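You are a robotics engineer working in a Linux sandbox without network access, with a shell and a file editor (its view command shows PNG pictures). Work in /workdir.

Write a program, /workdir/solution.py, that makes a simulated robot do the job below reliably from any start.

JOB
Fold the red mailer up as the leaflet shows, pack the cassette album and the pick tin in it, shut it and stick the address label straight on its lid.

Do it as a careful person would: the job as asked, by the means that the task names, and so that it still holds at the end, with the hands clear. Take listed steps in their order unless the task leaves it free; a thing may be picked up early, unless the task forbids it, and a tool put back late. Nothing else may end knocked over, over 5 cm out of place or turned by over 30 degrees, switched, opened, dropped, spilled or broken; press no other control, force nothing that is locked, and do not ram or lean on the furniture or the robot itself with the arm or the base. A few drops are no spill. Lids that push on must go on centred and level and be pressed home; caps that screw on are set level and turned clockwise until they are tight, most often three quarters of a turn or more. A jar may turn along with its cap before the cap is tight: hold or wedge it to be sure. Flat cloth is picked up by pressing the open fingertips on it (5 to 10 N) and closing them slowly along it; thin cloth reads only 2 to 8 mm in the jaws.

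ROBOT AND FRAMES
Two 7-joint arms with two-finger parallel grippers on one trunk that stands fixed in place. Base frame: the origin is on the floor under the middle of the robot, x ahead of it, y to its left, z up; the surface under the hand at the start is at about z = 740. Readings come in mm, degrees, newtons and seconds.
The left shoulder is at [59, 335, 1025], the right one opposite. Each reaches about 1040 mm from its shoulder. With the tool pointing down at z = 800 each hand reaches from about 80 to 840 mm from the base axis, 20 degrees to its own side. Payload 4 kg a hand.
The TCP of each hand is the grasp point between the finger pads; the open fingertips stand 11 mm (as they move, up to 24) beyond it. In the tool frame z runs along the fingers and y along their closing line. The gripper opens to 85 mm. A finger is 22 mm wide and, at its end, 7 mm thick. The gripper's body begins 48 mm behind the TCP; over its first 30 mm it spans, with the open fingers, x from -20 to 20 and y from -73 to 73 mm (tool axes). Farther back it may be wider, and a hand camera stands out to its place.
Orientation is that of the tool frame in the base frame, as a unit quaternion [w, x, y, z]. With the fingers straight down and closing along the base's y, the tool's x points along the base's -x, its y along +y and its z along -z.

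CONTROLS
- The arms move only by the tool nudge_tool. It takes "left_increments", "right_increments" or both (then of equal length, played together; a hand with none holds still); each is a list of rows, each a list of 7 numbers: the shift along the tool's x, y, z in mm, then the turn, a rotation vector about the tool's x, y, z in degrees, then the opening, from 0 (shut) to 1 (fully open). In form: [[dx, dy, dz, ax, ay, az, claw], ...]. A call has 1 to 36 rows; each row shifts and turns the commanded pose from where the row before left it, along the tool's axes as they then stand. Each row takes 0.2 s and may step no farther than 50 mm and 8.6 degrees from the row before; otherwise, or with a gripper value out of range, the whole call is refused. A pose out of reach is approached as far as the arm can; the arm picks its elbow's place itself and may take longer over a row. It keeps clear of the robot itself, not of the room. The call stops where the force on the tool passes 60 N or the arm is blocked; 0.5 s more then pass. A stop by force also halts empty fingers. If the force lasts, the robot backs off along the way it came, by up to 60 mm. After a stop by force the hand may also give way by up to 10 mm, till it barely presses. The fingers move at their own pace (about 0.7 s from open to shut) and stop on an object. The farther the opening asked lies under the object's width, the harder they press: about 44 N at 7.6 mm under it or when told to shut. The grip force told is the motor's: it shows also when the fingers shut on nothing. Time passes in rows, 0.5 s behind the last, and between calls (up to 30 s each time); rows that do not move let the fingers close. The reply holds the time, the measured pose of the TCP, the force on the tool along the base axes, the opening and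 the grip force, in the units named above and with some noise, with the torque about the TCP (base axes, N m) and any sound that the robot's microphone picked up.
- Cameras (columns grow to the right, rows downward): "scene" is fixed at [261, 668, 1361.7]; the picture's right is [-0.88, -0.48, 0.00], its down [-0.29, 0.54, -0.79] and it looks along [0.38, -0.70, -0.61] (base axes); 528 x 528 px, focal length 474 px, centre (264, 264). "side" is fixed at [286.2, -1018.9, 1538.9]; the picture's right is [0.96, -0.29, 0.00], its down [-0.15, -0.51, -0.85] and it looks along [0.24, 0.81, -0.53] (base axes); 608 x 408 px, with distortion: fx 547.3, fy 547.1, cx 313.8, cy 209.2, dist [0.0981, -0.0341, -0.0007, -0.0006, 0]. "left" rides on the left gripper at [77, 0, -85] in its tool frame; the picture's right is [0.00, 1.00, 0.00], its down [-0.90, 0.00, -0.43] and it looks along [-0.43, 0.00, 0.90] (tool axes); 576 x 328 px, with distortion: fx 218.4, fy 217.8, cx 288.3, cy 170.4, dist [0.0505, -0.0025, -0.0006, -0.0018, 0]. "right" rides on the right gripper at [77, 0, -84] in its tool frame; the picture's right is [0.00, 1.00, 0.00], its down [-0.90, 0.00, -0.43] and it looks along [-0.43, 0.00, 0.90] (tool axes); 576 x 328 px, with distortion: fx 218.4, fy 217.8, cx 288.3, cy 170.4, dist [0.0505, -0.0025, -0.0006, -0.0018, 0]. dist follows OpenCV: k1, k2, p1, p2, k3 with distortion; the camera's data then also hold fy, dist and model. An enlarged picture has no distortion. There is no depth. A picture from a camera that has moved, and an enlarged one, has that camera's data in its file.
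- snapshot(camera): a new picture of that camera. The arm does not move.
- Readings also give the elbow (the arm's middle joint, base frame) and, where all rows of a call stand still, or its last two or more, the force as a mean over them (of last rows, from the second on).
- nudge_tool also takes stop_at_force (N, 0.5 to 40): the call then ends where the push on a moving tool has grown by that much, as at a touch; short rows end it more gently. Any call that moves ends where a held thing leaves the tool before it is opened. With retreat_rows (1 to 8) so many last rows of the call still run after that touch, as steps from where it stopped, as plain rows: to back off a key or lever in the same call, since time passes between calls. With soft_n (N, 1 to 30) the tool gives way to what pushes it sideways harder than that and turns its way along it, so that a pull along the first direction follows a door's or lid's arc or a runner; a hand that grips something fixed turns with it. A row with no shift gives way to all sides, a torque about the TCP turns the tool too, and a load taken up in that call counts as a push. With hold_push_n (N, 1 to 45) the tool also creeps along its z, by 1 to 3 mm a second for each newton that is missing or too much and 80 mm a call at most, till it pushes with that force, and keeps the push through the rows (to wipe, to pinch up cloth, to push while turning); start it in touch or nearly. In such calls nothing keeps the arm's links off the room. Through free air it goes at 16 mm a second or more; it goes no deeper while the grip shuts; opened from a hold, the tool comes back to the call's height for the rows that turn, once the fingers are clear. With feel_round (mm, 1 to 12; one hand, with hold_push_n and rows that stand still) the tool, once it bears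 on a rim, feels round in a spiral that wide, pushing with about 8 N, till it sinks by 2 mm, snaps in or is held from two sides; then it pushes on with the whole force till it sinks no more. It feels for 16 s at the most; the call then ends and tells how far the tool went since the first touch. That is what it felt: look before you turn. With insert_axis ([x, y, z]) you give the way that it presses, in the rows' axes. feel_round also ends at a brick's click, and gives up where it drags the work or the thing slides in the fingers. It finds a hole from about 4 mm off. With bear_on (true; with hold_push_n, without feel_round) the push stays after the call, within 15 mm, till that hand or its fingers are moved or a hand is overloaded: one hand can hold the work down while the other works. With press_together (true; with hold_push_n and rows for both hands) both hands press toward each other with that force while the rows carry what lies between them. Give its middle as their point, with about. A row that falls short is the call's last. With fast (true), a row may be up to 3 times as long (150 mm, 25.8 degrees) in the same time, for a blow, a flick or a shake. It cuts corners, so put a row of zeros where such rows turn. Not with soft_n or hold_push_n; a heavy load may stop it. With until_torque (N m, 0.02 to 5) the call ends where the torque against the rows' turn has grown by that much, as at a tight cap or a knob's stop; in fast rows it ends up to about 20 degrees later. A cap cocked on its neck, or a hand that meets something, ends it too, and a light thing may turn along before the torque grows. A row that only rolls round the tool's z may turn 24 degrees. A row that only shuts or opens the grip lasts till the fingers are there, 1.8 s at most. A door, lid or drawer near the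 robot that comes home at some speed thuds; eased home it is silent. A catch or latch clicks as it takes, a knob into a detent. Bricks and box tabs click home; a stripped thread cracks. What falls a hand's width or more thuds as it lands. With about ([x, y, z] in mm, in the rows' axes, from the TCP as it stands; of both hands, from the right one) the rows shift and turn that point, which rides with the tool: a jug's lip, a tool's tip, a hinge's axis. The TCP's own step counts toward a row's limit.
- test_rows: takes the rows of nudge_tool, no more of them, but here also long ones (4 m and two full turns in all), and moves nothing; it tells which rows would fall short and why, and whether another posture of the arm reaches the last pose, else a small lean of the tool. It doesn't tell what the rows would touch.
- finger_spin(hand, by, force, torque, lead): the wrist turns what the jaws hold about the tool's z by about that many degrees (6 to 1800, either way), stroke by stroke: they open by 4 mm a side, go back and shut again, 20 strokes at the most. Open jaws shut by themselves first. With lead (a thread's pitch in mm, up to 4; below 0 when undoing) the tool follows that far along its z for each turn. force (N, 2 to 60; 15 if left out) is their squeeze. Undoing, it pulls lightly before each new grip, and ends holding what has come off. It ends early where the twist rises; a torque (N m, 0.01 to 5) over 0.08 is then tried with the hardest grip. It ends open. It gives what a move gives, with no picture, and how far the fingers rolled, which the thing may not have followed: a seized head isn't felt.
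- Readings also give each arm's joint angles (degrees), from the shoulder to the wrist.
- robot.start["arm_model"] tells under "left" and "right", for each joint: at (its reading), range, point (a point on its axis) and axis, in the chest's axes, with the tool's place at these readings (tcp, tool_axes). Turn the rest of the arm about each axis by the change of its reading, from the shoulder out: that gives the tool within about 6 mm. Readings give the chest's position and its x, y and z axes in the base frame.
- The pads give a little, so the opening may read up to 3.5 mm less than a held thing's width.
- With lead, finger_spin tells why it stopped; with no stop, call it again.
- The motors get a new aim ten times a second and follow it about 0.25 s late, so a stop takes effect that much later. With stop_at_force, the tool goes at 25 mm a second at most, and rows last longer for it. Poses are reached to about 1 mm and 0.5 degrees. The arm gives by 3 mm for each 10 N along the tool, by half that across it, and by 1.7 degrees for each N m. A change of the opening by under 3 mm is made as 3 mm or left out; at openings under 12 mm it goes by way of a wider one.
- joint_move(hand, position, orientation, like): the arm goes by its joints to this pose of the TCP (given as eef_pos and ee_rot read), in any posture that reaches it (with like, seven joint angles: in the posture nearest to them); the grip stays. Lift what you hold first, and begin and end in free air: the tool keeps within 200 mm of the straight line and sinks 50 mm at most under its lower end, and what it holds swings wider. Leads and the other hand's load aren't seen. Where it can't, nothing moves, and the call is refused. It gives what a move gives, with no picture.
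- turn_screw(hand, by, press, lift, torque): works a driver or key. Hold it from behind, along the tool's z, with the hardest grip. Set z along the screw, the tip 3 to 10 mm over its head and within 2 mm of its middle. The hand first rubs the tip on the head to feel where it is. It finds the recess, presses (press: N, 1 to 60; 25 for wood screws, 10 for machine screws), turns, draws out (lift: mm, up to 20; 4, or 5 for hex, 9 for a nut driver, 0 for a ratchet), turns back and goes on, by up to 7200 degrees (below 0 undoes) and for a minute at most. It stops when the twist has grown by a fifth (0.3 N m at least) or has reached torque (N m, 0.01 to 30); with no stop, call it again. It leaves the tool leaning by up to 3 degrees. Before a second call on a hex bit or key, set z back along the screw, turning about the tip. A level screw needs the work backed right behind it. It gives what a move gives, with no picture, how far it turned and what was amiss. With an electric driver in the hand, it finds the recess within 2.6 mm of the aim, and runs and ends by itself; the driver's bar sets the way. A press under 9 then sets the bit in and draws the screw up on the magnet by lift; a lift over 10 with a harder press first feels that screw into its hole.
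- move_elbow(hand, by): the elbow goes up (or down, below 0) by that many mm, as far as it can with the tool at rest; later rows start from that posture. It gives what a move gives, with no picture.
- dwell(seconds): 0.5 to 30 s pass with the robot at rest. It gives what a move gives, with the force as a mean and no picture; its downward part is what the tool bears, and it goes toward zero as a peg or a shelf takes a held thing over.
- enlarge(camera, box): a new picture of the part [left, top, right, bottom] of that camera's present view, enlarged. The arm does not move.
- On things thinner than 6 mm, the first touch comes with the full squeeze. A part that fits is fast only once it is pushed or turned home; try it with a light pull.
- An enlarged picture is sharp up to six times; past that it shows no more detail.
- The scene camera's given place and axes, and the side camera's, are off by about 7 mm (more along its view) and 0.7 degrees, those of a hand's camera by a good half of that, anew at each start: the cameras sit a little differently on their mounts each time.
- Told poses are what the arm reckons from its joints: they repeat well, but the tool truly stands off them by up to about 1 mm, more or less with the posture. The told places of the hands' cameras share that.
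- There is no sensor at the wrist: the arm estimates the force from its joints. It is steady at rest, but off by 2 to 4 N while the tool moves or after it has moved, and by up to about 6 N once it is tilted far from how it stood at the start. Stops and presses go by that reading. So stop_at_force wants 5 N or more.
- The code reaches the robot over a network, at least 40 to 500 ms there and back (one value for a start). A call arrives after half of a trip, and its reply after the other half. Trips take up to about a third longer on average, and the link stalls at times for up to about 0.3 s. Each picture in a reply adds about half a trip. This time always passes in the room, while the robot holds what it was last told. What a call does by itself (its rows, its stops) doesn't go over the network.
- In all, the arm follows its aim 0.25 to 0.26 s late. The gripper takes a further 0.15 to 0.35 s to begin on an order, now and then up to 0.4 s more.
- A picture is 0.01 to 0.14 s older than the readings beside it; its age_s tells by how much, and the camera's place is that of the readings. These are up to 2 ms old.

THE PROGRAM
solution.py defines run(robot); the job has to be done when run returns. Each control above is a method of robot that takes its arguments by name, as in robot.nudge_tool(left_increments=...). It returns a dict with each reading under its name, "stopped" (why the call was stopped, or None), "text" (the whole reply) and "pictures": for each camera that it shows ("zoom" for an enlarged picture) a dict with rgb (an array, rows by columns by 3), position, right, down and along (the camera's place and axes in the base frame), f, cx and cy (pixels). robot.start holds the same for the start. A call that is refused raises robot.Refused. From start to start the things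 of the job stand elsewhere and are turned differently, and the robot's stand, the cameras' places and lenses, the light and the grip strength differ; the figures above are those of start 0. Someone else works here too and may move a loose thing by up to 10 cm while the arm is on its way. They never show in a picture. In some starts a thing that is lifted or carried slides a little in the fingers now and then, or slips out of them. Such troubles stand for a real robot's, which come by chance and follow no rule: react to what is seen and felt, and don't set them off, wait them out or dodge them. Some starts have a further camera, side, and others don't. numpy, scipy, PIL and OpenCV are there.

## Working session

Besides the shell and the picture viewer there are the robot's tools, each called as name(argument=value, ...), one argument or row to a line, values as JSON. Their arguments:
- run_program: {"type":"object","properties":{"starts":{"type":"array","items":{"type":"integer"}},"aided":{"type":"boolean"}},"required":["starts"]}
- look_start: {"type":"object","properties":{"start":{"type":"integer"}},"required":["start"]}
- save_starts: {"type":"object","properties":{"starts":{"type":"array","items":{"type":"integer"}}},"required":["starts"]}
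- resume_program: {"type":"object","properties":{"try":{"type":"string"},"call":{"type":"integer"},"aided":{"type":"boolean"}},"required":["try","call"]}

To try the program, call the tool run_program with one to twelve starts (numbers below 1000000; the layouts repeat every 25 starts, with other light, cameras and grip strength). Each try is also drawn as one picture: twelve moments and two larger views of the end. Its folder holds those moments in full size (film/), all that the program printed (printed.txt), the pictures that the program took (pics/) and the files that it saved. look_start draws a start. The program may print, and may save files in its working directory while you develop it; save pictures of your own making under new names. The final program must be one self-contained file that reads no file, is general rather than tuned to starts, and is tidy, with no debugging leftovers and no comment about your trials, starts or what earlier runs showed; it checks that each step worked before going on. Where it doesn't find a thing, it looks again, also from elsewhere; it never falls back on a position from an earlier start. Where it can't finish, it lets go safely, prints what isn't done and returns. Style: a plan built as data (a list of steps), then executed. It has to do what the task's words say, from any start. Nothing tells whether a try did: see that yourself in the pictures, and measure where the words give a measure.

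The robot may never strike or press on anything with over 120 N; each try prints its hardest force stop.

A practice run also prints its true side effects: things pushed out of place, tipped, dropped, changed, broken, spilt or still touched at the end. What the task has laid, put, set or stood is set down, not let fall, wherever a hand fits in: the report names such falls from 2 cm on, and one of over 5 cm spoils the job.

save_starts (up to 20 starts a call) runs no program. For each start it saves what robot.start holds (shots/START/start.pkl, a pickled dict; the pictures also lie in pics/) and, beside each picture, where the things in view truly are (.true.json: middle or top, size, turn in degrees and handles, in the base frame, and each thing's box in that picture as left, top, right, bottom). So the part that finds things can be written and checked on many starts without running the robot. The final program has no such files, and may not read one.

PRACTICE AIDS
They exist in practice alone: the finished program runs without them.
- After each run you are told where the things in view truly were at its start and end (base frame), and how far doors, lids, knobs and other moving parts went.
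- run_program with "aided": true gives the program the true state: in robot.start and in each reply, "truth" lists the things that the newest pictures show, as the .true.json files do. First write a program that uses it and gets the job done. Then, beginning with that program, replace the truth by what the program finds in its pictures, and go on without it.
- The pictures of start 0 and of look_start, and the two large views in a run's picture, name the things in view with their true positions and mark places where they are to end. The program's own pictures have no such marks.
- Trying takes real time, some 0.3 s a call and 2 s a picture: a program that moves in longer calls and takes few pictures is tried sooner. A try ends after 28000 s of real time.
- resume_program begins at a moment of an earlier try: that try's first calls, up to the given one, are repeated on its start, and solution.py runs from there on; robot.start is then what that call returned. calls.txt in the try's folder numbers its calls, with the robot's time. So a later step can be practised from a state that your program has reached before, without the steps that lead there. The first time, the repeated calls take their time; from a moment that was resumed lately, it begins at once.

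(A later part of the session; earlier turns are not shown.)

resume_program(
  try="runs/031_start22",
  call=82,
  aided=true,
)

```text
start 22: the program ran to its end; ended at 318 s after 17 calls; force stops 0; side effects: order box is still touched; order box back is still touched; order box left back ear is still touched; picture: runs/033_start22/film.png
truly, at the start (base frame, mm): red mailer middle [633.0, 1.0, 741.0], turned -85.0 degrees; cassette album middle [741.0, 218.0, 774.0], turned -69.0 degrees; red mailer inside top [637.0, 2.0, 743.0], turned -85.0 degrees; pick tin middle [746.0, 333.0, 750.0], turned -102.0 degrees; address label middle [728.0, -198.0, 816.0], turned -106.0 degrees; red mailer left inner wall middle [619.0, 172.0, 741.0], turned to 0.0 degrees (shut 90.0, open 0.0); red mailer left front ear middle [546.0, 103.0, 741.0], turned to -0.0 degrees (shut 90.0, open 0.0); red mailer left wall top middle [621.0, 144.0, 741.0], turned to 0.0 degrees (shut 90.0, open 0.0); red mailer left outer wall middle [624.0, 115.0, 741.0], turned to -0.0 degrees (shut 90.0, open 0.0); red mailer left back ear middle [702.0, 116.0, 741.0], turned to 0.0 degrees (shut 90.0, open 0.0); red mailer right front ear middle [565.0, -113.0, 741.0], turned to -0.0 degrees (shut 90.0, open 0.0); red mailer front wall middle [555.0, -5.0, 741.0], turned to 0.0 degrees (shut 90.0, open 0.0); red mailer right wall top middle [646.0, -141.0, 741.0], turned to 0.0 degrees (shut 90.0, open 0.0); red mailer right outer wall middle [643.0, -112.0, 741.0], turned to -0.0 degrees (shut 90.0, open 0.0); red mailer right inner wall middle [648.0, -169.0, 741.0], turned to 0.0 degrees (shut 90.0, open 0.0); red mailer left lid wing middle [783.0, 110.0,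 741.0], turned to 0.0 degrees (shut 90.0, open 0.0)
truly, at the end (base frame, mm): red mailer middle [506.0, -1.0, 742.0], turned -89.0 degrees; cassette album middle [741.0, 218.0, 774.0], turned -69.0 degrees; red mailer inside top [510.0, -1.0, 743.0], turned -89.0 degrees; pick tin middle [746.0, 333.0, 750.0], turned -102.0 degrees; address label middle [728.0, -198.0, 816.0], turned -106.0 degrees; red mailer left back ear middle [560.0, 108.0, 766.0], turned to -0.1 degrees (shut 90.0, open 0.0); red mailer right inner wall middle [509.0, -100.0, 803.0], turned to 35.5 degrees (shut 90.0, open 0.0); red mailer left outer wall middle [504.0, 113.0, 742.0], turned to 0.9 degrees (shut 90.0, open 0.0); red mailer right lid wing middle [570.0, -95.0, 846.0], turned to 0.5 degrees (shut 90.0, open 0.0); red mailer left wall top middle [503.0, 142.0, 742.0], turned to 0.0 degrees (shut 90.0, open 0.0); red mailer left lid wing middle [565.0, 96.0, 846.0], turned to 3.8 degrees (shut 90.0, open 0.0); red mailer right wall top middle [509.0, -120.0, 785.0], turned to 56.1 degrees (shut 90.0, open 0.0); red mailer back wall middle [562.0, 0.0, 767.0], turned to 85.7 degrees (shut 90.0, open 0.0); red mailer right front ear middle [475.0, -87.0, 768.0], turned to 88.3 degrees (shut 90.0, open 0.0); red mailer left inner wall middle [502.0, 170.0, 743.0], turned to -0.0 degrees (shut 90.0, open 0.0); red mailer right outer wall middle [509.0, -106.0, 761.0], turned to 51.0 degrees (shut 90.0, open 0.0)
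truly, parts that move: red mailer left inner wall turns from 90 (shut) to 0 (open) degrees: 0 at the start, 0 to 0 on the way, -0 at the end; red mailer left front ear turns from 90 (shut) to 0 (open) degrees: -0 at the start, -0.2 to -0 on the way, -0.2 at the end; red mailer left wall top turns from 90 (shut) to 0 (open) degrees: 0 at the start, 0 to 0 on the way, 0 at the end; red mailer left outer wall turns from 90 (shut) to 0 (open) degrees: -0 at the start, -0 to 0.9 on the way, 0.9 at the end; red mailer left back ear turns from 90 (shut) to 0 (open) degrees: 0 at the start, -0.4 to 0.4 on the way, -0.1 at the end; red mailer right front ear turns from 90 (shut) to 0 (open) degrees: -0 at the start, -0 to 156.7 on the way, 88.3 at the end; red mailer front wall turns from 90 (shut) to 0 (open) degrees: 0 at the start, 0 to 90.7 on the way, 85.7 at the end; red mailer right wall top turns from 90 (shut) to 0 (open) degrees: 0 at the start, 0 to 97 on the way, 56.1 at the end
286 tilt box[505, -1, 742] 1 0 | BW=80 FW=84 LLW=4 RFE=93 | l[56.2 71.2 11.6] F[-0.9  1.6 25.5] e3  
   posture right 23 [-65, 73, -82, 120, 57, 41, 126] [-65, 73, -81, 120, 56, 41, 126]
295 30 box[506, -1, 745] 1 3 | BW=83 LLW=4 LOW=1 RFE=93 RIW=8 ROW=33 RWT=9 | r[ -32.2 -180.8   36.7] F[ 0.2 -1.   0.7] e1  
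299 65 box[506, -1, 742] 1 1 | BW=81 LLW=4 LOW=1 RBE=96 RFE=93 RIW=6 ROW=84 RWT=6 | r[ -10.2 -111.7   68.5] F[-2.  -1.8  2. ] e1  
302 B1 box[506, 0, 742] 1 0 | BW=86 LLW=4 LOW=1 RBE=98 RFE=95 RIW=12 ROW=91 RWT=41 | r[ -9.8 -81.1  57.1] F[-0.4 -4.4  3.6] e1  
304 B2 box[506, 0, 742] 1 0 | BW=86 LLW=4 LOW=1 RBE=98 RFE=95 RIW=11 ROW=91 RWT=68 | r[-10.2 -71.3  47.3] F[-0.8 -4.5  5.5] e1  
306 C1 box[506, 0, 742] 1 0 | BW=86 LLW=4 LOW=1 RBE=96 RFE=92 RIW=18 ROW=90 RWT=91 | r[-10.  -72.4  34. ] F[-2.1 -0.1  4.1] e1  
309 C3 box[506, -1, 741] 1 0 | BW=86 LLW=4 LOW=1 RBE=90 RFE=89 RIW=49 ROW=88 RWT=97 | r[ -9.3 -77.8  24.7] F[2.  2.2 2.6] e1  
311 C5 box[506, -1, 741] 1 0 | BW=86 LLW=4 LOW=1 RBE=89 RFE=89 RIW=62 ROW=89 RWT=97 | r[ -9.7 -80.7  22.6] F[1.2 1.9 6. ] e4  
312 deep box[506, -1, 741] 1 0 | BW=86 LLW=4 LOW=1 RBE=89 RFE=89 RIW=63 ROW=89 RWT=97 | r[ -9.6 -80.7  22.5] F[-3.1  0.  22.9] e13  
    19.9 14.7 []
314 pinch box[506, -1, 741] 1 0 | BW=86 LLW=4 LOW=1 RBE=89 RFE=89 RIW=64 ROW=89 RWT=96 | r[ -9.6 -80.8  22.4] F[-3.6  2.1 21.8] e13  
    19.9 26.1 []
316 open box[506, -1, 741] 1 0 | BW=86 FW=86 LLW=4 LOW=1 RBE=89 RFE=89 RIW=64 ROW=89 RWT=96 | r[ -9.6 -82.9  14.1] F[0.9 5.6 6. ] e3  
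318 out box[506, -1, 742] 1 0 | BW=86 LLW=4 LOW=1 RFE=88 RIW=36 ROW=51 RWT=56 | r[-10.1 -85.7  99.7] F[ 0.1  0.7 -2.6] e1
```

```bash
cd /workdir; cat lib.py; echo ------; cat ex.py; echo ------; cat solution.py
```

```text
import numpy as np, json, time, re
from scipy.spatial.transform import Rotation as Rot
np.set_printoptions(precision=1,suppress=True,linewidth=150)
def unit(v):
    v=np.asarray(v,float);return v/np.linalg.norm(v)
def quat(R):
    x,y,z,w=Rot.from_matrix(R).as_quat(); return [float(w),float(x),float(y),float(z)]
def mat(q): return Rot.from_quat([q[1],q[2],q[3],q[0]]).as_matrix()
def rot(axis,deg): return Rot.from_rotvec(unit(axis)*np.radians(deg)).as_matrix()
def aim(z,x):
    z=unit(z);x=unit(np.asarray(x,float)-z*np.dot(x,z));return np.column_stack([x,np.cross(z,x),z])
X,Y,Z=np.eye(3)
DOWN=aim(-Z,-X)
def tiplen(gap):
    return 11+np.sqrt(57.5**2-(gap/2-5.6)**2)-44.0
class Rig:
    def __init__(s,robot):
        s.robot=robot;s.T={};s.said={};s.cmd={};s.g={};s.note(robot.start);s.sync()
        for h in('left','right'): s.g[h]=min(1,s.r[h+'_finger_gap']/85)
    def note(s,r):
        if 'left_eef_pos' in r: s.r=r
        s.fresh=[]
        for t in r.get('truth',[]) or []: s.T[t['name']]=t;s.fresh.append(t['name'])
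        return r
    def pose(s,h): return np.array(s.r[h+'_eef_pos']),mat(s.r[h+'_ee_rot'])
    def sync(s,*hs):
        for h in hs or('left','right'): s.cmd[h]=s.pose(h)
    def say(s,tag=''):
        r=s.r
        print(f"[{r['time_s']}] {tag} stop={r['stopped']}")
        for h in('left','right'):
            p,R=s.pose(h)
            if h in s.said and np.abs(s.said[h]-p).max()<.35 and 'still' not in tag: continue
            s.said[h]=p
            print('   ',h[0],p,'err',p-s.cmd[h][0],'ang %.1f'%np.degrees(Rot.from_matrix(R.T@s.cmd[h][1]).magnitude()),'F',np.array(r[h+'_ft_force']),'gap',r[h+'_finger_gap'],'q',np.array(r[h+'_joint angles']).round().astype(int))
        extra=[l for l in r['text'].split('\n') if not l.startswith(('left_','right_','chest','time_s','left joints','right joints'))]
        if extra: print('    TEXT',extra)
    def angles(s,tag=''):
        sh=lambda n:''.join(w[0] for w in n.replace('red mailer ','').split()).upper()
        m=s.T['red mailer']
        print('    ',tag,m['centre'],m['yaw']+90,m['tilt'],' '.join(f"{k}={v}" for k,v in sorted((sh(n),s.T[n]['now']) for n in s.fresh if 'now' in s.T[n])))
    def jump(s,h,p,R,like=None):
        kw={} if like is None else {'like':list(like)}
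        s.note(s.robot.joint_move(hand=h,position=[float(v) for v in p],orientation=quat(R),**kw))
        s.cmd[h]=(np.array(p,float),R)
    def steps(s,cur,goals,mm,deg):
        """poses of all rows from cur through the goals, the hands in step"""
        out=[]
        for goal in goals:
            rv={h:Rot.from_matrix(cur[h][1].T@goal[h][1]).as_rotvec() for h in goal}
            k=max(1,*(int(np.ceil(max(np.linalg.norm(goal[h][0]-cur[h][0])/mm,np.degrees(np.linalg.norm(rv[h]))/deg)-1e-6)) for h in goal))
            for t in np.arange(1,k+1)/k:
                out.append({h:(cur[h][0]+(goal[h][0]-cur[h][0])*t,cur[h][1]@Rot.from_rotvec(rv[h]*t).as_matrix(),cur[h][2]+(goal[h][2]-cur[h][2])*t) for h in goal})
            cur=goal
        return out
    def move(s,left=None,right=None,mm=30,deg=7,**kw):
        paths={'left':left or [],'right':right or []}
        now=lambda:{h:(*s.cmd[h],s.g[h]) for h in paths}
        goal=now();goals=[]
        for i in range(max(map(len,paths.values()))):
            goal=dict(goal)
            for h,w in paths.items():
                if i<len(w):
                    p,R,g=(list(w[i])+[None]*3)[:3];p0,R0,g0=goal[h]
                    goal[h]=(p0 if p is None else np.asarray(p,float),R0 if R is None else R,g0 if g is None else g/85)
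            goals.append(goal)
        todo=s.steps(now(),goals,mm,deg);hs=[h for h in paths if paths[h]]
        for _ in range(20):
            part=todo[:36];rows={}
            for h in hs:
                ps=[now()[h]]+[t[h] for t in part]
                rows[h+'_increments']=[[*map(float,a[1].T@(b[0]-a[0])),*map(float,np.degrees(Rot.from_matrix(a[1].T@b[1]).as_rotvec())),float(b[2])] for a,b in zip(ps,ps[1:])]
            r=s.note(s.robot.nudge_tool(**rows,**kw))
            if r['stopped']:
                n=int(re.search(r'row (\d+)',r['stopped']).group(1)) if 'row' in r['stopped'] else 1
                s.sync()
                for h in hs: s.g[h]=part[n-1][h][2]
                if 'left the tool' not in r['stopped']: print('STOP',r['stopped']);return r
                hs=list(paths);todo=s.steps(now(),todo[n-1:n],min(mm,8),deg)+todo[n:]
            else:
                for h in paths: s.cmd[h]=part[-1][h][:2];s.g[h]=part[-1][h][2]
                if 'hold_push_n' in kw: s.sync(*hs)
                todo=todo[36:]
                if not todo: break
        return r
    def zoom(s,cam,P,half=200):
        p=s.robot.start['pictures'][cam] if cam in s.robot.start.get('pictures',{}) else CAMS[cam]
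        d=np.asarray(P,float)-p['position'];z=d@p['along']
        u=p['cx']+p['f']*(d@p['right'])/z;v=p['cy']+p['f']*(d@p['down'])/z;w=p['f']*half/z
        H,W=(528,528) if cam=='scene' else (408,608)
        return s.note(s.robot.enlarge(camera=cam,box=[int(max(0,u-w)),int(max(0,v-w)),int(min(W,u+w)),int(min(H,v+w))]))
CAMS={}
def at(tip,R,gap=0,side=0):
    """TCP pose that puts the fingertip at tip"""
    return (np.asarray(tip,float)-R[:,2]*tiplen(gap)-R[:,1]*side*gap/2,R,gap)
import pickle
def cams(start):
    d=pickle.load(open(f'/workdir/shots/{start}/start.pkl','rb'));CAMS.update(d['pictures'])
def lean(az,tilt,roll=0):
    """tool pointing toward azimuth az, tilted from straight down; roll 0: camera on top"""
    d=rot(Z,az)@X
    z=-Z*np.cos(np.radians(tilt))+d*np.sin(np.radians(tilt))
    x=Z*np.sin(np.radians(tilt))+d*np.cos(np.radians(tilt))
    return aim(z,x)@rot(Z,roll)
def frame(g):
    m=g.T['red mailer'];c=np.array([*m['centre'][:2],740.]);yaw=m['yaw']+90
    return c,rot(Z,yaw)
SIDE={'left':1,'right':-1}
def hand(h,out=0,fwd=0,cam=0):
    """cam: 0 toward robot, 90 inward, 180 away"""
    s=SIDE[h]
    return rot(Y,-fwd)@rot(X,-s*out)@rot(Z,s*cam)@DOWN
TIP=np.array([[a*11,b*7,0] for a in(1,-1) for b in(1,-1)]+[[a*8,b*13,-6.5] for a in(1,-1) for b in(1,-1)],float)
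def touch(R,p,n):
    n=unit(n);return np.asarray(p,float)-n*max(TIP@R.T@n)
def cs(a): return np.cos(np.radians(a)),np.sin(np.radians(a))
class Job(Rig):
    def look(s):
        s.c,s.M=frame(s)
    def P(s,tip,R,gap=0,side=0):
        return at(s.c+s.M@np.asarray(tip,float),s.M@R,gap,side)
    def go(s,h,pts,R=None,**kw):
        return s.move(**{h:[s.P(p,R) if R is not None else s.P(*p) for p in pts]},**kw)
    def hop(s,h,tip,R,like=None):
        s.jump(h,*s.P(tip,R)[:2],like=like)
    def tip(s,h):
        p,R=s.pose(h);return s.M.T@(p+R[:,2]*tiplen(s.r[h+'_finger_gap'])-s.c)
    def st(s,tag,h=None,only=None):
        sh=lambda n:''.join(w[0] for w in n.replace('red mailer ','').split()).upper()
        m=s.T['red mailer'];r=s.r
        a=' '.join(f"{k}={v:.0f}" for k,v in sorted((sh(n),s.T[n]['now']) for n in s.fresh if 'now' in s.T[n] and abs(s.T[n]['now'])>.5))
        t=''
        for k in ([h] if isinstance(h,str) else h or []):
            t+=f" {k[0]}{s.tip(k)} F{np.array(r[k+'_ft_force'])} e{np.linalg.norm(s.pose(k)[0]-s.cmd[k][0]):.0f}"
        snd=[l for l in r['text'].split('\n') if 'sound' in l.lower() or 'click' in l.lower() or 'short' in l.lower()]
        print(f"{r['time_s']:.0f} {tag} box{np.array(m['centre']).astype(int).tolist()} {m['yaw']+90:.0f} {m['tilt']} | {a} |{t}",r['stopped'] or '',snd or '')
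    def q(s,h): print('   q',h,np.array(s.r[h+'_joint angles']).round().astype(int).tolist())
------
import sys;sys.path[:0]=['/workdir','/workdir/tools']
from lib import *
import geo
EDGE=[-20]
def rocked(al,p,R=np.eye(3)):
    Q=rot(Y,-al);e=np.array([EDGE[0],0,0.]);return e+Q@(p-e),Q@R
def fork(al,th,lid,w,gap,out=0):
    R,t=geo.frames(dict(BW=th,L=lid,LLW=w))['LLW']
    return (*rocked(al,R@[170,92+out,1.5]+t,R@aim(-Y,X)),gap)
def face(name,uv,**ang):
    R,t=geo.frames(ang)[name];return R@[*uv,0]+t,R[:,2]
def poke(R,name,uv,**ang):
    p,n=face(name,uv,**ang);return (touch(R,p,n),R)
def pin(g,h,uv,R,depth=10):
    g.go(h,[touch(R,[*uv,15],-Z)],R);g.go(h,[touch(R,[*uv,3-depth],-Z)],R,mm=4)

import ik
def begin(g,h,path):
    """joint move to the first pose of a path, in a posture that suits the whole path"""
    ps=[g.P(*p) for p in path]
    sc,q,q1=ik.best(h,ps,np.array(g.r[h+'_joint angles']))
    g.jump(h,*ps[0][:2],like=[float(v) for v in q]);print('   posture',h,round(sc),q.round().astype(int).tolist(),np.array(g.r[h+'_joint angles']).round().astype(int).tolist())
def drag(g,to,yaw=0,u=5,v=40,depth=8):
    RL,RR=hand('left',32),hand('right',32);zp=touch(RL,[0,0,3],-Z)[2]
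    g.look()
    g.move(left=[g.P([u,v,15],RL)],right=[g.P([u,-v,15],RR)])
    g.move(left=[g.P([u,v,zp-depth],RL)],right=[g.P([u,-v,zp-depth],RR)],mm=4)
    g.c=np.array([*to,740.]);g.M=rot(Z,yaw)
    g.move(left=[g.P([u,v,zp-depth],RL)],right=[g.P([u,-v,zp-depth],RR)],mm=4,deg=1);g.st('drag')
    g.move(left=[g.P([u,v,15],RL)],right=[g.P([u,-v,15],RR)],mm=5);g.look()
ONE=np.array([[0,0,0],[0,7,0],[0,13,-6.5]],float)
def roll(h,o,ridge,u,out,gap=None,az=0,r=30):
    s=SIDE[h];n=h[0].upper()
    R=rot(Z,s*az)@hand(h,out)
    inward=-s*R[:,1]
    ang={n+'OW':o,n+'WT':ridge*.52,n+'IW':ridge*.48}
    pts=ONE*[1,-s,1]@R.T
    if o+ridge<90-out:
        p=face(n+'IW',(u,s*196),**ang)[0]+R[:,2]*20-inward*13
    else:
        p,nn=face(n+'IW',(u,s*(146+r)),**ang);p=p-nn*max(pts@nn)
    if gap is None:
        w,nw=face(n+'OW',(u,s*120),**ang);gap=(p-w)@nw/(inward@nw)
    return (p-inward*gap/2,R,gap)

def txt(g,h='right'): print('   ',g.r[h+'_finger_gap'],g.r[h+'_finger_force'],[l for l in g.r['text'].split('\n') if not l.startswith(('left','right','chest','time'))])
def clamp(g,h='left',du=0):
    s=SIDE[h];RS=hand(h,62,0,90);tp=np.array([54,s*72,3+11*np.sin(np.radians(62))])
    path=[(tp+[6,s*100,60],RS,60),(tp+[6,s*85,6],RS,60),(tp+[6,0,6],RS,60)]+[(tp+[du+(6-du)*a/60,0,5],RS,a) for a in(45,35,25,15,8,0,0,0)]+[(tp+[du,0,-7],RS,0)]
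    begin(g,h,path)
    g.go(h,path[:1]*3);g.go(h,path[1:3],mm=15);g.go(h,path[3:],mm=4);g.st('clamp',h);g.look()
def ears(g,h,fw=84,bw=90,top=162,hold=10):
    s=SIDE[h];n=h[0].upper();RE=hand(h,40)
    fe=lambda a:poke(RE,n+'FE',(-70,s*117),**{'FW':fw,n+'FE':a})
    be=lambda a:poke(RE,n+'BE',(70,s*117),**{'BW':bw,n+'BE':a})
    begin(g,h,[([-100,s*140,80],RE,0),fe(-30),fe(140),be(-30),be(140)])
    g.go(h,[([-100,s*125,30],RE,0)])
    g.go(h,[fe(a) for a in np.linspace(-30,top,17)],mm=10);g.st('ear',h)
    g.note(g.robot.dwell(seconds=hold))
    g.go(h,[fe(a) for a in range(130,49,-20)]+[([-30,s*165,30],RE),([95,s*165,30],RE)])
    g.go(h,[be(a) for a in np.linspace(-30,top,17)],mm=10);g.st('ear',h)
    g.note(g.robot.dwell(seconds=hold))
    g.go(h,[be(a) for a in range(130,49,-20)]+[([20,s*170,80],RE)]);g.st('off',h)
def nudge(g,h):
    s=SIDE[h];RR=hand(h,0,25)
    wall=lambda a:poke(RR,'FW',(-54-35,s*30),FW=a)
    g.go(h,[([-100,s*120,110],RR,0),([-100,s*40,90],RR),wall(55)])
    g.go(h,[wall(a) for a in(70,80,90,94)],mm=5)
    g.go(h,[wall(55),([-100,s*40,90],RR),([-80,s*180,110],hand(h,20),40)]);g.st('fw',h)

def front(g):
    RL=hand('left',35);RR=hand('right',0,25)
    def wall(a):
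        if a>=65: return poke(RR,'FW',(-54-35,-18),FW=a)
        return (face('FW',(-104,-18),FW=a)[0]+RR@[11,0,18],RR)
    path=[([-125,-18,90],RR),([-125,-18,-22],RR)]+[wall(a) for a in range(0,161,10)]
    begin(g,'right',path)
    pin(g,'left',(15,20),RL,14);g.look()
    g.go('right',path[1:2]);g.go('right',path[2:],mm=8);g.st('top',['left','right'])
    g.note(g.robot.dwell(seconds=25))
    g.go('right',[wall(a) for a in range(130,49,-20)]+[([-110,-40,90],RR)]);g.st('off')
    g.go('left',[[15,22,20],[15,90,120]],RL);g.look()
def back(g,top=38):
    EDGE[0]=484-g.c[0]
    def rock(a,u=-45,tilt=None,dz=0):
        R=hand('right',0,a+3 if tilt is None else tilt);return (rocked(a,np.array([u,0,3.]))[0]-11*R[:,0]+[0,0,dz],R)
    lead=lambda th,gap:fork(0,th,-8*min(1,th/45),np.interp(th,[45,140],[15,-8]),gap)
    p,R,_=fork(top,0,0,15,60,60)
    begin(g,'left',[(p+[0,0,40],R,60),fork(top,0,0,15,60)]+[lead(a,6) for a in range(45,156,10)])
    g.go('right',[rock(0,dz=80),rock(0,dz=5)])
    g.go('right',[rock(a) for a in np.linspace(0,top,6)],mm=3,deg=3);g.st('rock','right')
    g.go('left',[fork(top,0,0,15,60,60),fork(top,0,0,15,60)],mm=15)
    g.go('left',[fork(top,0,0,15,a) for a in(45,30,15,8,2,2,2)]);g.st('fork','left');txt(g,'left')
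    p,R=rock(top);g.go('right',[(p-R[:,2]*15,R),rock(top,2,top,12),rock(top,2,top,1)],mm=10)
    A=np.linspace(0,1,9)
    g.move(left=[g.P(*fork(top*(1-a),50*a,-8*a,15,6)) for a in A],right=[g.P(*rock(top*(1-a),2,top-8*a)) for a in A]+[g.P(*rock(0,2,top-8,-12))],mm=4,deg=4)
    g.st('pin',['left','right']);g.look()
    g.go('left',[lead(a,6) for a in range(55,111,5)],mm=15,deg=5)
    g.go('left',[lead(110,1)]*4);g.st('110',['left','right'])
    p,R=rock(0,2,top-8);RB=hand('right',20,-20)
    g.go('right',[(p+[0,0,4],R),(p+[-20,0,70],R),([-30,-190,110],hand('right',20,10)),([90,-190,110],RB),([90,-20,110],RB)])
    g.go('left',[lead(a,1) for a in range(115,141,5)],mm=15,deg=5);g.st('140','left')
    wall=lambda a:poke(RB,'BW',(54+38,-10),BW=a)
    g.go('right',[wall(100),wall(120)])
    g.move(right=[g.P(*wall(a)) for a in(132,140,150,160)],left=[g.P(*lead(a,gp)) for a,gp in((140,1),(146,6),(150,8),(153,8))],mm=4,deg=3);g.st('top',['left','right'])
    g.zoom('side',g.c+[0,0,40],170)
    g.note(g.robot.dwell(seconds=25))
    g.move(right=[g.P(*wall(a)) for a in(150,140,140,140,140)],left=[g.P(*lead(a,gp)) for a,gp in((150,8),(144,6),(144,1),(144,1),(144,1))],mm=4,deg=3)
    g.go('right',[wall(110),([90,-20,110],RB),([90,-200,110],RB)])
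    g.go('left',[lead(a,1) for a in range(135,89,-5)],mm=15,deg=5)
    g.go('left',[fork(0,88,-4,0,a) for a in(6,15,30,40)]+[fork(0,88,-4,0,40,70)]);g.st('off');g.look()
------
import sys;sys.path[:0]=['/workdir','/workdir/tools']
from ex import *
def run(robot):
    g=Job(robot);cams(22);g.note(robot.snapshot(camera='left'));g.look()
    h='right';u=-10
    p0,R0=g.pose('left');p0=p0-[0,0,7]
    def tilt(a):
        Q=g.M@rot(Y,90-a)@g.M.T;e=g.c+g.M@[54,0,-5.5];return (e+Q@(p0-e),Q@R0,0)
    g.move(left=[tilt(80)],mm=3,deg=2);g.st('tilt','left')
    u0=484-g.c[0]-20
    A=[roll(h,a,.92*a,u0+(u-u0)*np.clip((a-15)/40,0,1),38,40,15*(1-np.clip((a-15)/40,0,1))) for a in range(0,66,5)]
    B=[roll(h,o,rd,u,out,gp,r=34) for o,rd,out,gp in((72,70,38,44),(80,80,38,44),(87,90,38,44))]
    C=[roll(h,o,rd,u,out,gp,r=34) for o,rd,out,gp in((88,105,32,None),(88,120,24,None),(88,135,16,None),(89,150,9,None),(89,165,3,None),(90,172,0,None))]
    p,R,gp=A[0]
    pre=[(p+[-10,-45,110],R,gp),(p+[-10,-45,-5],R,gp),(p+[0,0,-5],R,gp)]
    begin(g,h,pre+A+B+C)
    g.go(h,pre)
    g.go(h,A[:7],mm=8);g.st('30',h);g.go(h,A[7:],mm=8);g.st('65',h)
    g.move(left=[tilt(86)],mm=3,deg=2)
    for i in (slice(0,2),slice(2,3)):
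        g.go(h,B[i],mm=5,deg=3);g.st('B%d'%(i.stop-1),h)
    for i in (slice(0,2),slice(2,4),slice(4,6)):
        g.go(h,C[i],mm=5,deg=3);g.st('C%d'%(i.stop-1),h)
    R=hand(h)
    g.go(h,[([u,-84,10],R,14)],mm=3);g.st('deep',h);txt(g)
    g.go(h,[([u,-85.2,10],R,5)]*4);g.st('pinch',h);txt(g)
    g.note(robot.snapshot(camera='left'))
    g.go(h,[([u,-85.2,12],R,30)]*4);g.st('open',h)
    g.go(h,[([u,-85.2,100],R,30)]);g.st('out',h)
```

```bash
cd /workdir; cat tools/geo.py; echo -----; cat tools/ik.py; echo ----; cat tools/kin.py; echo ----; cat tools/cam.py; cat tools/last.sh; cat tools/sheet.py; ls runs | tail -5
```

```text
import numpy as np, json, glob, pickle
from scipy.spatial.transform import Rotation as Rot
def R(ax,deg): return Rot.from_rotvec(np.array(ax,float)*np.radians(deg)).as_matrix()
def mir(p): return [(u,-v) for u,v in p]
EARF=[(-56,85),(-56,129.5),(-60.5,133.5),(-86,133.5),(-100,109),(-102,85)]
EARB=[(57,85),(57,129.5),(61.5,133.5),(87.5,133.5),(101.5,109),(103,85)]
WING=[(106,77),(112,93),(128,109),(151,117),(188,117),(201,77)]
OUT=[(-55.5,88.5),(-55.5,139.5),(55.5,139.5),(55.5,88.5)]
TOP=[(-51.5,139.5),(-51.5,146),(51.5,146),(51.5,139.5)]
INN=[(-51.5,146),(-47.5,193),(-38,193),(-37,196),(-19,196),(-18,193),(18,193),(19,196),(37,196),(38,193),(47.5,193),(51.5,146)]
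# name: parent, pivot(u,v), axis, polygon
PAN={'B':(None,None,None,[(-54,-88),(54,-88),(54,88),(-54,88)]),
'FW':('B',(-54,0),(0,1,0),[(-54,-85),(-104,-85),(-104,85),(-54,85)]),
'BW':('B',(54,0),(0,-1,0),[(54,-85),(105,-85),(105,85),(54,85)]),
'L':('BW',(105,0),(0,-1,0),[(105,-76),(209,-76),(209,76),(105,76)]),
'TF':('L',(209,0),(0,-1,0),[(209,-70.5),(235,-70.5),(247,-65),(253,-52),(253,52),(247,65),(235,70.5),(209,70.5)])}
for s,n,f in((1,'L',lambda p:p),(-1,'R',mir)):
    ax=(s,0,0)
    PAN[n+'FE']=('FW',(0,s*85),ax,f(EARF));PAN[n+'BE']=('BW',(0,s*85),ax,f(EARB));PAN[n+'LW']=('L',(0,s*77),ax,f(WING))
    PAN[n+'OW']=('B',(0,s*88.5),ax,f(OUT));PAN[n+'WT']=(n+'OW',(0,s*139.5),ax,f(TOP));PAN[n+'IW']=(n+'WT',(0,s*146),ax,f(INN))
def frames(ang):
    F={'B':(np.eye(3),np.zeros(3))}
    for n,(p,pv,ax,_) in PAN.items():
        if p is None: continue
        Rp,tp=F[p];Ri=R(ax,ang.get(n,0));c=np.array([*pv,1.5])
        F[n]=(Rp@Ri,Rp@(c-Ri@c)+tp)
    return F
def polys(ang):
    F=frames(ang)
    return {n:np.array([[u,v,1.5] for u,v in PAN[n][3]])@F[n][0].T+F[n][1] for n in PAN}
def truth(s):
    T={}
    for f in glob.glob(f'/workdir/shots/{s}/pics/*.true.json'):
        for t in json.load(open(f))['things']: T[t['name']]=t
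    return T
def start(s): return pickle.load(open(f'/workdir/shots/{s}/start.pkl','rb'))
-----
import sys;sys.path[:0]=['/workdir','/workdir/tools']
from lib import *
from kin import Kin
import geo
D=geo.start(22)
K={h:Kin(D['arm_model'][h]) for h in('left','right')}
def ik(h,p,R,q,it=60,ref=None):
    k=K[h];q=np.array(q,float)
    for _ in range(it):
        t,Rt,P,A=k.fk(q)
        e=np.r_[(p-t)/300,Rot.from_matrix(R@Rt.T).as_rotvec()]
        J=np.vstack([np.cross(A,t-P).T/300,A.T])
        Ji=J.T@np.linalg.inv(J@J.T+1e-3*np.eye(6))
        dq=Ji@e
        if ref is not None: dq+=(np.eye(7)-np.linalg.pinv(J)@J)@np.radians(ref-q)*.3
        n=np.abs(dq).max()
        if n>.3: dq*=.3/n
        q=np.clip(q+np.degrees(dq),k.rng[:,0],k.rng[:,1])
        if n<2e-4: break
    t,Rt,P,A=k.fk(q)
    return q,np.linalg.norm(p-t)+np.degrees(Rot.from_matrix(R@Rt.T).magnitude())
def sols(h,p,R,n=30):
    k=K[h];out=[];rng=np.random.default_rng(0)
    for i in range(n):
        q0=rng.uniform(k.rng[:,0],k.rng[:,1])*.7;q0[0]*=.4;q0[1]=60;q0[2]*=.7
        q,e=ik(h,p,R,q0,120)
        if e<1: out.append(q)
    return out

def track(h,ps,q):
    q=np.array(q,float);p,R=ps[0][:2];Q=[q];worst=0
    for p1,R1,*_ in ps[1:]:
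        rv=Rot.from_matrix(R.T@R1).as_rotvec();n=int(max(np.linalg.norm(p1-p)/25,np.linalg.norm(rv)/.1))+1
        for t in np.linspace(0,1,n+1)[1:]:
            q,e=ik(h,p+(p1-p)*t,R@Rot.from_rotvec(rv*t).as_matrix(),q,8);Q.append(q);worst=max(worst,e)
        p,R=p1,R1
    return np.array(Q),worst
def score(h,Q):
    k=K[h];m=np.minimum(Q-k.rng[:,0],k.rng[:,1]-Q).min()
    E=np.array([k.fk(q)[2][3] for q in Q[::3]]);s=SIDE[h]
    return min(m,np.abs(Q[:,5]).min()+5,(E[:,2].min()-880)/5,(E[:,1]*s+np.maximum(E[:,0]-100,0)).min()/5,30)
def best(h,ps,near=None,n=24,show=False):
    out=[]
    for q in sols(h,*ps[0][:2],n):
        if q[1]<0: continue
        Q,e=track(h,ps,q)
        sc=score(h,Q)-e*3-(0 if near is None else np.abs(q-near).max()/40)
        out.append((sc,q,Q[-1]))
    out.sort(key=lambda t:-t[0])
    if show:
        for sc,a,b in out[:4]: print('  %.0f'%sc,a.round(),b.round())
    return out[0]
----
import numpy as np, pickle
from scipy.spatial.transform import Rotation as Rot
def rotm(ax,a):
    K=np.array([[0,-ax[2],ax[1]],[ax[2],0,-ax[0]],[-ax[1],ax[0],0]])
    return np.eye(3)+np.sin(a)*K+(1-np.cos(a))*K@K
class Kin:
    def __init__(s,m,chest=(0,0,1024.8)):
        s.at=np.array(m['at']);s.rng=np.array(m['range']);s.pt=np.array(m['point'])+chest
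        s.ax=np.array(m['axis']);s.ax/=np.linalg.norm(s.ax,axis=1)[:,None]
        s.tcp=np.array(m['tcp'])+chest;s.R0=np.array(m['tool_axes']).T
    def fk(s,q):
        R=np.eye(3);t=np.zeros(3);P=[];A=[]
        for i in range(7):
            P.append(R@s.pt[i]+t);A.append(R@s.ax[i])
            Ri=rotm(s.ax[i],np.radians(q[i]-s.at[i]))
            t=R@(s.pt[i]-Ri@s.pt[i])+t;R=R@Ri
        return R@s.tcp+t,R@s.R0,np.array(P),np.array(A)
if __name__=='__main__':
    d=pickle.load(open('shots/0/start.pkl','rb'))
    for h in('left','right'):
        k=Kin(d['arm_model'][h])
        p,R,P,A=k.fk(np.zeros(7));print(p,R.round(2),P.round(1),A.round(3),sep='\n')
    print(k.fk([23.4, 49.8, -20.3, 38.5, 33.6, 69.6, 141.1])[:2])
----
import numpy as np, cv2, json
from PIL import Image
def load(path):
    p=json.load(open(path+'.json'));p['rgb']=np.array(Image.open(path+'.png').convert('RGB'));return p
def project(p,X):
    X=np.asarray(X,float)-np.asarray(p['position'])
    z=X@np.asarray(p['along']);x=X@np.asarray(p['right'])/z;y=X@np.asarray(p['down'])/z
    if 'dist' in p:
        k1,k2,p1,p2,k3=p['dist'];r2=x*x+y*y;g=1+k1*r2+k2*r2**2+k3*r2**3
        x,y=x*g+2*p1*x*y+p2*(r2+2*x*x),y*g+p1*(r2+2*y*y)+2*p2*x*y
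    return np.stack([p['cx']+p['f']*x,p['cy']+p.get('fy',p['f'])*y],-1)
def ortho(p,xr,yr,z,res=1.0):
    xs=np.arange(xr[1],xr[0],-res);ys=np.arange(yr[1],yr[0],-res)
    X,Y=np.meshgrid(xs,ys,indexing='ij')
    uv=project(p,np.stack([X,Y,np.full_like(X,z)],-1)).astype(np.float32)
    return cv2.remap(p['rgb'],uv[...,0]-.5,uv[...,1]-.5,cv2.INTER_LINEAR)
#!/bin/bash
d=$(ls -d /workdir/runs/*/ | sort | tail -1); echo $d; cut -c1-${1:-200} $d/printed.txt
import sys,glob
from PIL import Image,ImageDraw
d=sorted(glob.glob('/workdir/runs/*/'))[-1] if len(sys.argv)<2 or sys.argv[1]=='-' else glob.glob(f'/workdir/runs/{sys.argv[1]}*/')[0]
fs=[f for f in sorted(glob.glob(d+'pics/*.png')) if not f.split('/')[-1].startswith('000')]
if len(sys.argv)>2: fs=fs[slice(*[int(x) if x else None for x in sys.argv[2].split(':')])]
n=len(fs);cols=1 if n==1 else 2 if n<=4 else 3 if n<=9 else 4
w=int(sys.argv[3]) if len(sys.argv)>3 else min(560,1600//cols)
ims=[Image.open(f) for f in fs];ims=[i.resize((w,int(i.height*w/i.width))) for i in ims];h=max(i.height for i in ims)
W=Image.new('RGB',(cols*w,-(-n//cols)*h))
for j,(f,i) in enumerate(zip(fs,ims)):
    ImageDraw.Draw(i).text((3,3),f.split('/')[-1][:-4],fill=(0,255,0));W.paste(i,((j%cols)*w,(j//cols)*h))
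W.save('/workdir/view/sheet.png');print(d,n)
029_start22
030_start22
031_start22
032_start22
033_start22
```

View /workdir/view/leaf.png

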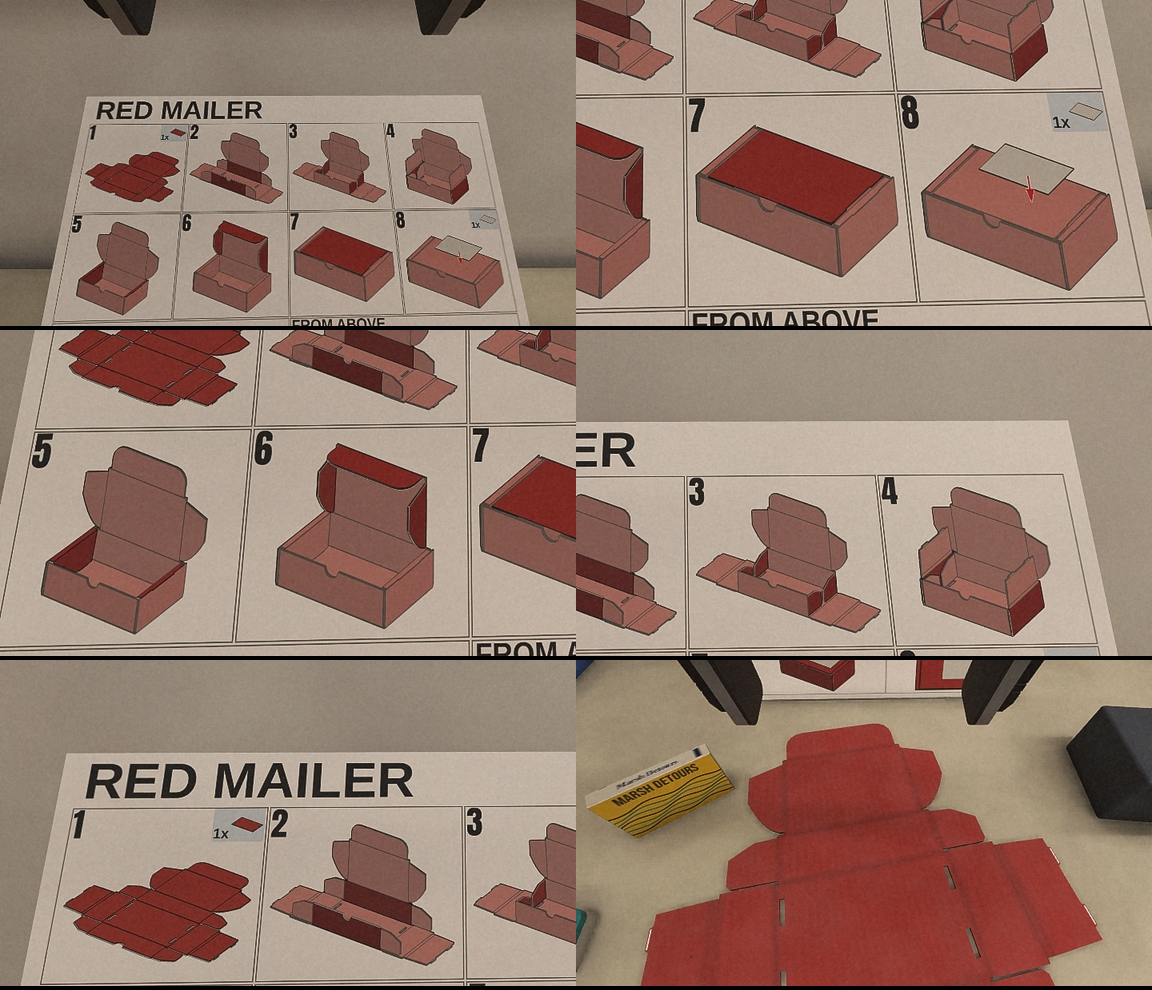

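```bash
cd /workdir; cat runs/033_start22/printed.txt | cut -c1-260; tail -25 runs/033_start22/calls.txt | cut -c1-150; ls runs/033_start22 runs/033_start22/pics runs/033_start22/film
```

```text
286 tilt box[505, -1, 742] 1 0 | BW=80 FW=84 LLW=4 RFE=93 | l[56.2 71.2 11.6] F[-0.9  1.6 25.5] e3  
   posture right 23 [-65, 73, -82, 120, 57, 41, 126] [-65, 73, -81, 120, 56, 41, 126]
295 30 box[506, -1, 745] 1 3 | BW=83 LLW=4 LOW=1 RFE=93 RIW=8 ROW=33 RWT=9 | r[ -32.2 -180.8   36.7] F[ 0.2 -1.   0.7] e1  
299 65 box[506, -1, 742] 1 1 | BW=81 LLW=4 LOW=1 RBE=96 RFE=93 RIW=6 ROW=84 RWT=6 | r[ -10.2 -111.7   68.5] F[-2.  -1.8  2. ] e1  
302 B1 box[506, 0, 742] 1 0 | BW=86 LLW=4 LOW=1 RBE=98 RFE=95 RIW=12 ROW=91 RWT=41 | r[ -9.8 -81.1  57.1] F[-0.4 -4.4  3.6] e1  
304 B2 box[506, 0, 742] 1 0 | BW=86 LLW=4 LOW=1 RBE=98 RFE=95 RIW=11 ROW=91 RWT=68 | r[-10.2 -71.3  47.3] F[-0.8 -4.5  5.5] e1  
306 C1 box[506, 0, 742] 1 0 | BW=86 LLW=4 LOW=1 RBE=96 RFE=92 RIW=18 ROW=90 RWT=91 | r[-10.  -72.4  34. ] F[-2.1 -0.1  4.1] e1  
309 C3 box[506, -1, 741] 1 0 | BW=86 LLW=4 LOW=1 RBE=90 RFE=89 RIW=49 ROW=88 RWT=97 | r[ -9.3 -77.8  24.7] F[2.  2.2 2.6] e1  
311 C5 box[506, -1, 741] 1 0 | BW=86 LLW=4 LOW=1 RBE=89 RFE=89 RIW=62 ROW=89 RWT=97 | r[ -9.7 -80.7  22.6] F[1.2 1.9 6. ] e4  
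312 deep box[506, -1, 741] 1 0 | BW=86 LLW=4 LOW=1 RBE=89 RFE=89 RIW=63 ROW=89 RWT=97 | r[ -9.6 -80.7  22.5] F[-3.1  0.  22.9] e13  
    19.9 14.7 []
314 pinch box[506, -1, 741] 1 0 | BW=86 LLW=4 LOW=1 RBE=89 RFE=89 RIW=64 ROW=89 RWT=96 | r[ -9.6 -80.8  22.4] F[-3.6  2.1 21.8] e13  
    19.9 26.1 []
316 open box[506, -1, 741] 1 0 | BW=86 FW=86 LLW=4 LOW=1 RBE=89 RFE=89 RIW=64 ROW=89 RWT=96 | r[ -9.6 -82.9  14.1] F[0.9 5.6 6. ] e3  
318 out box[506, -1, 742] 1 0 | BW=86 LLW=4 LOW=1 RFE=88 RIW=36 ROW=51 RWT=56 | r[-10.1 -85.7  99.7] F[ 0.1  0.7 -2.6] e1  
75 252.0 s dwell
76 255.2 s nudge_tool
77 260.6 s nudge_tool
78 271.4 s dwell
79 274.6 s nudge_tool
80 278.1 s nudge_tool
81 280.3 s nudge_tool
82 283.4 s nudge_tool
83 283.7 s snapshot
84 285.7 s nudge_tool
85 288.7 s joint_move
86 291.7 s nudge_tool
87 295.1 s nudge_tool
88 298.7 s nudge_tool
89 300.1 s nudge_tool
90 302.5 s nudge_tool
91 303.9 s nudge_tool
92 306.3 s nudge_tool
93 308.8 s nudge_tool
94 310.7 s nudge_tool
95 312.4 s nudge_tool
96 314.0 s nudge_tool
97 314.3 s snapshot
98 316.0 s nudge_tool
99 317.5 s nudge_tool
runs/033_start22:
calls.txt
film
film.png
pics
printed.txt
solution.py

runs/033_start22/film:
00_230s.png
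01_230s.png
02_252s.png
03_252s.png
04_271s.png
05_271s.png
06_289s.png
07_289s.png
08_304s.png
09_304s.png
10_318s.png
11_318s.png

runs/033_start22/pics:
109_left.json
109_left.png
125_left.json
125_left.png
```

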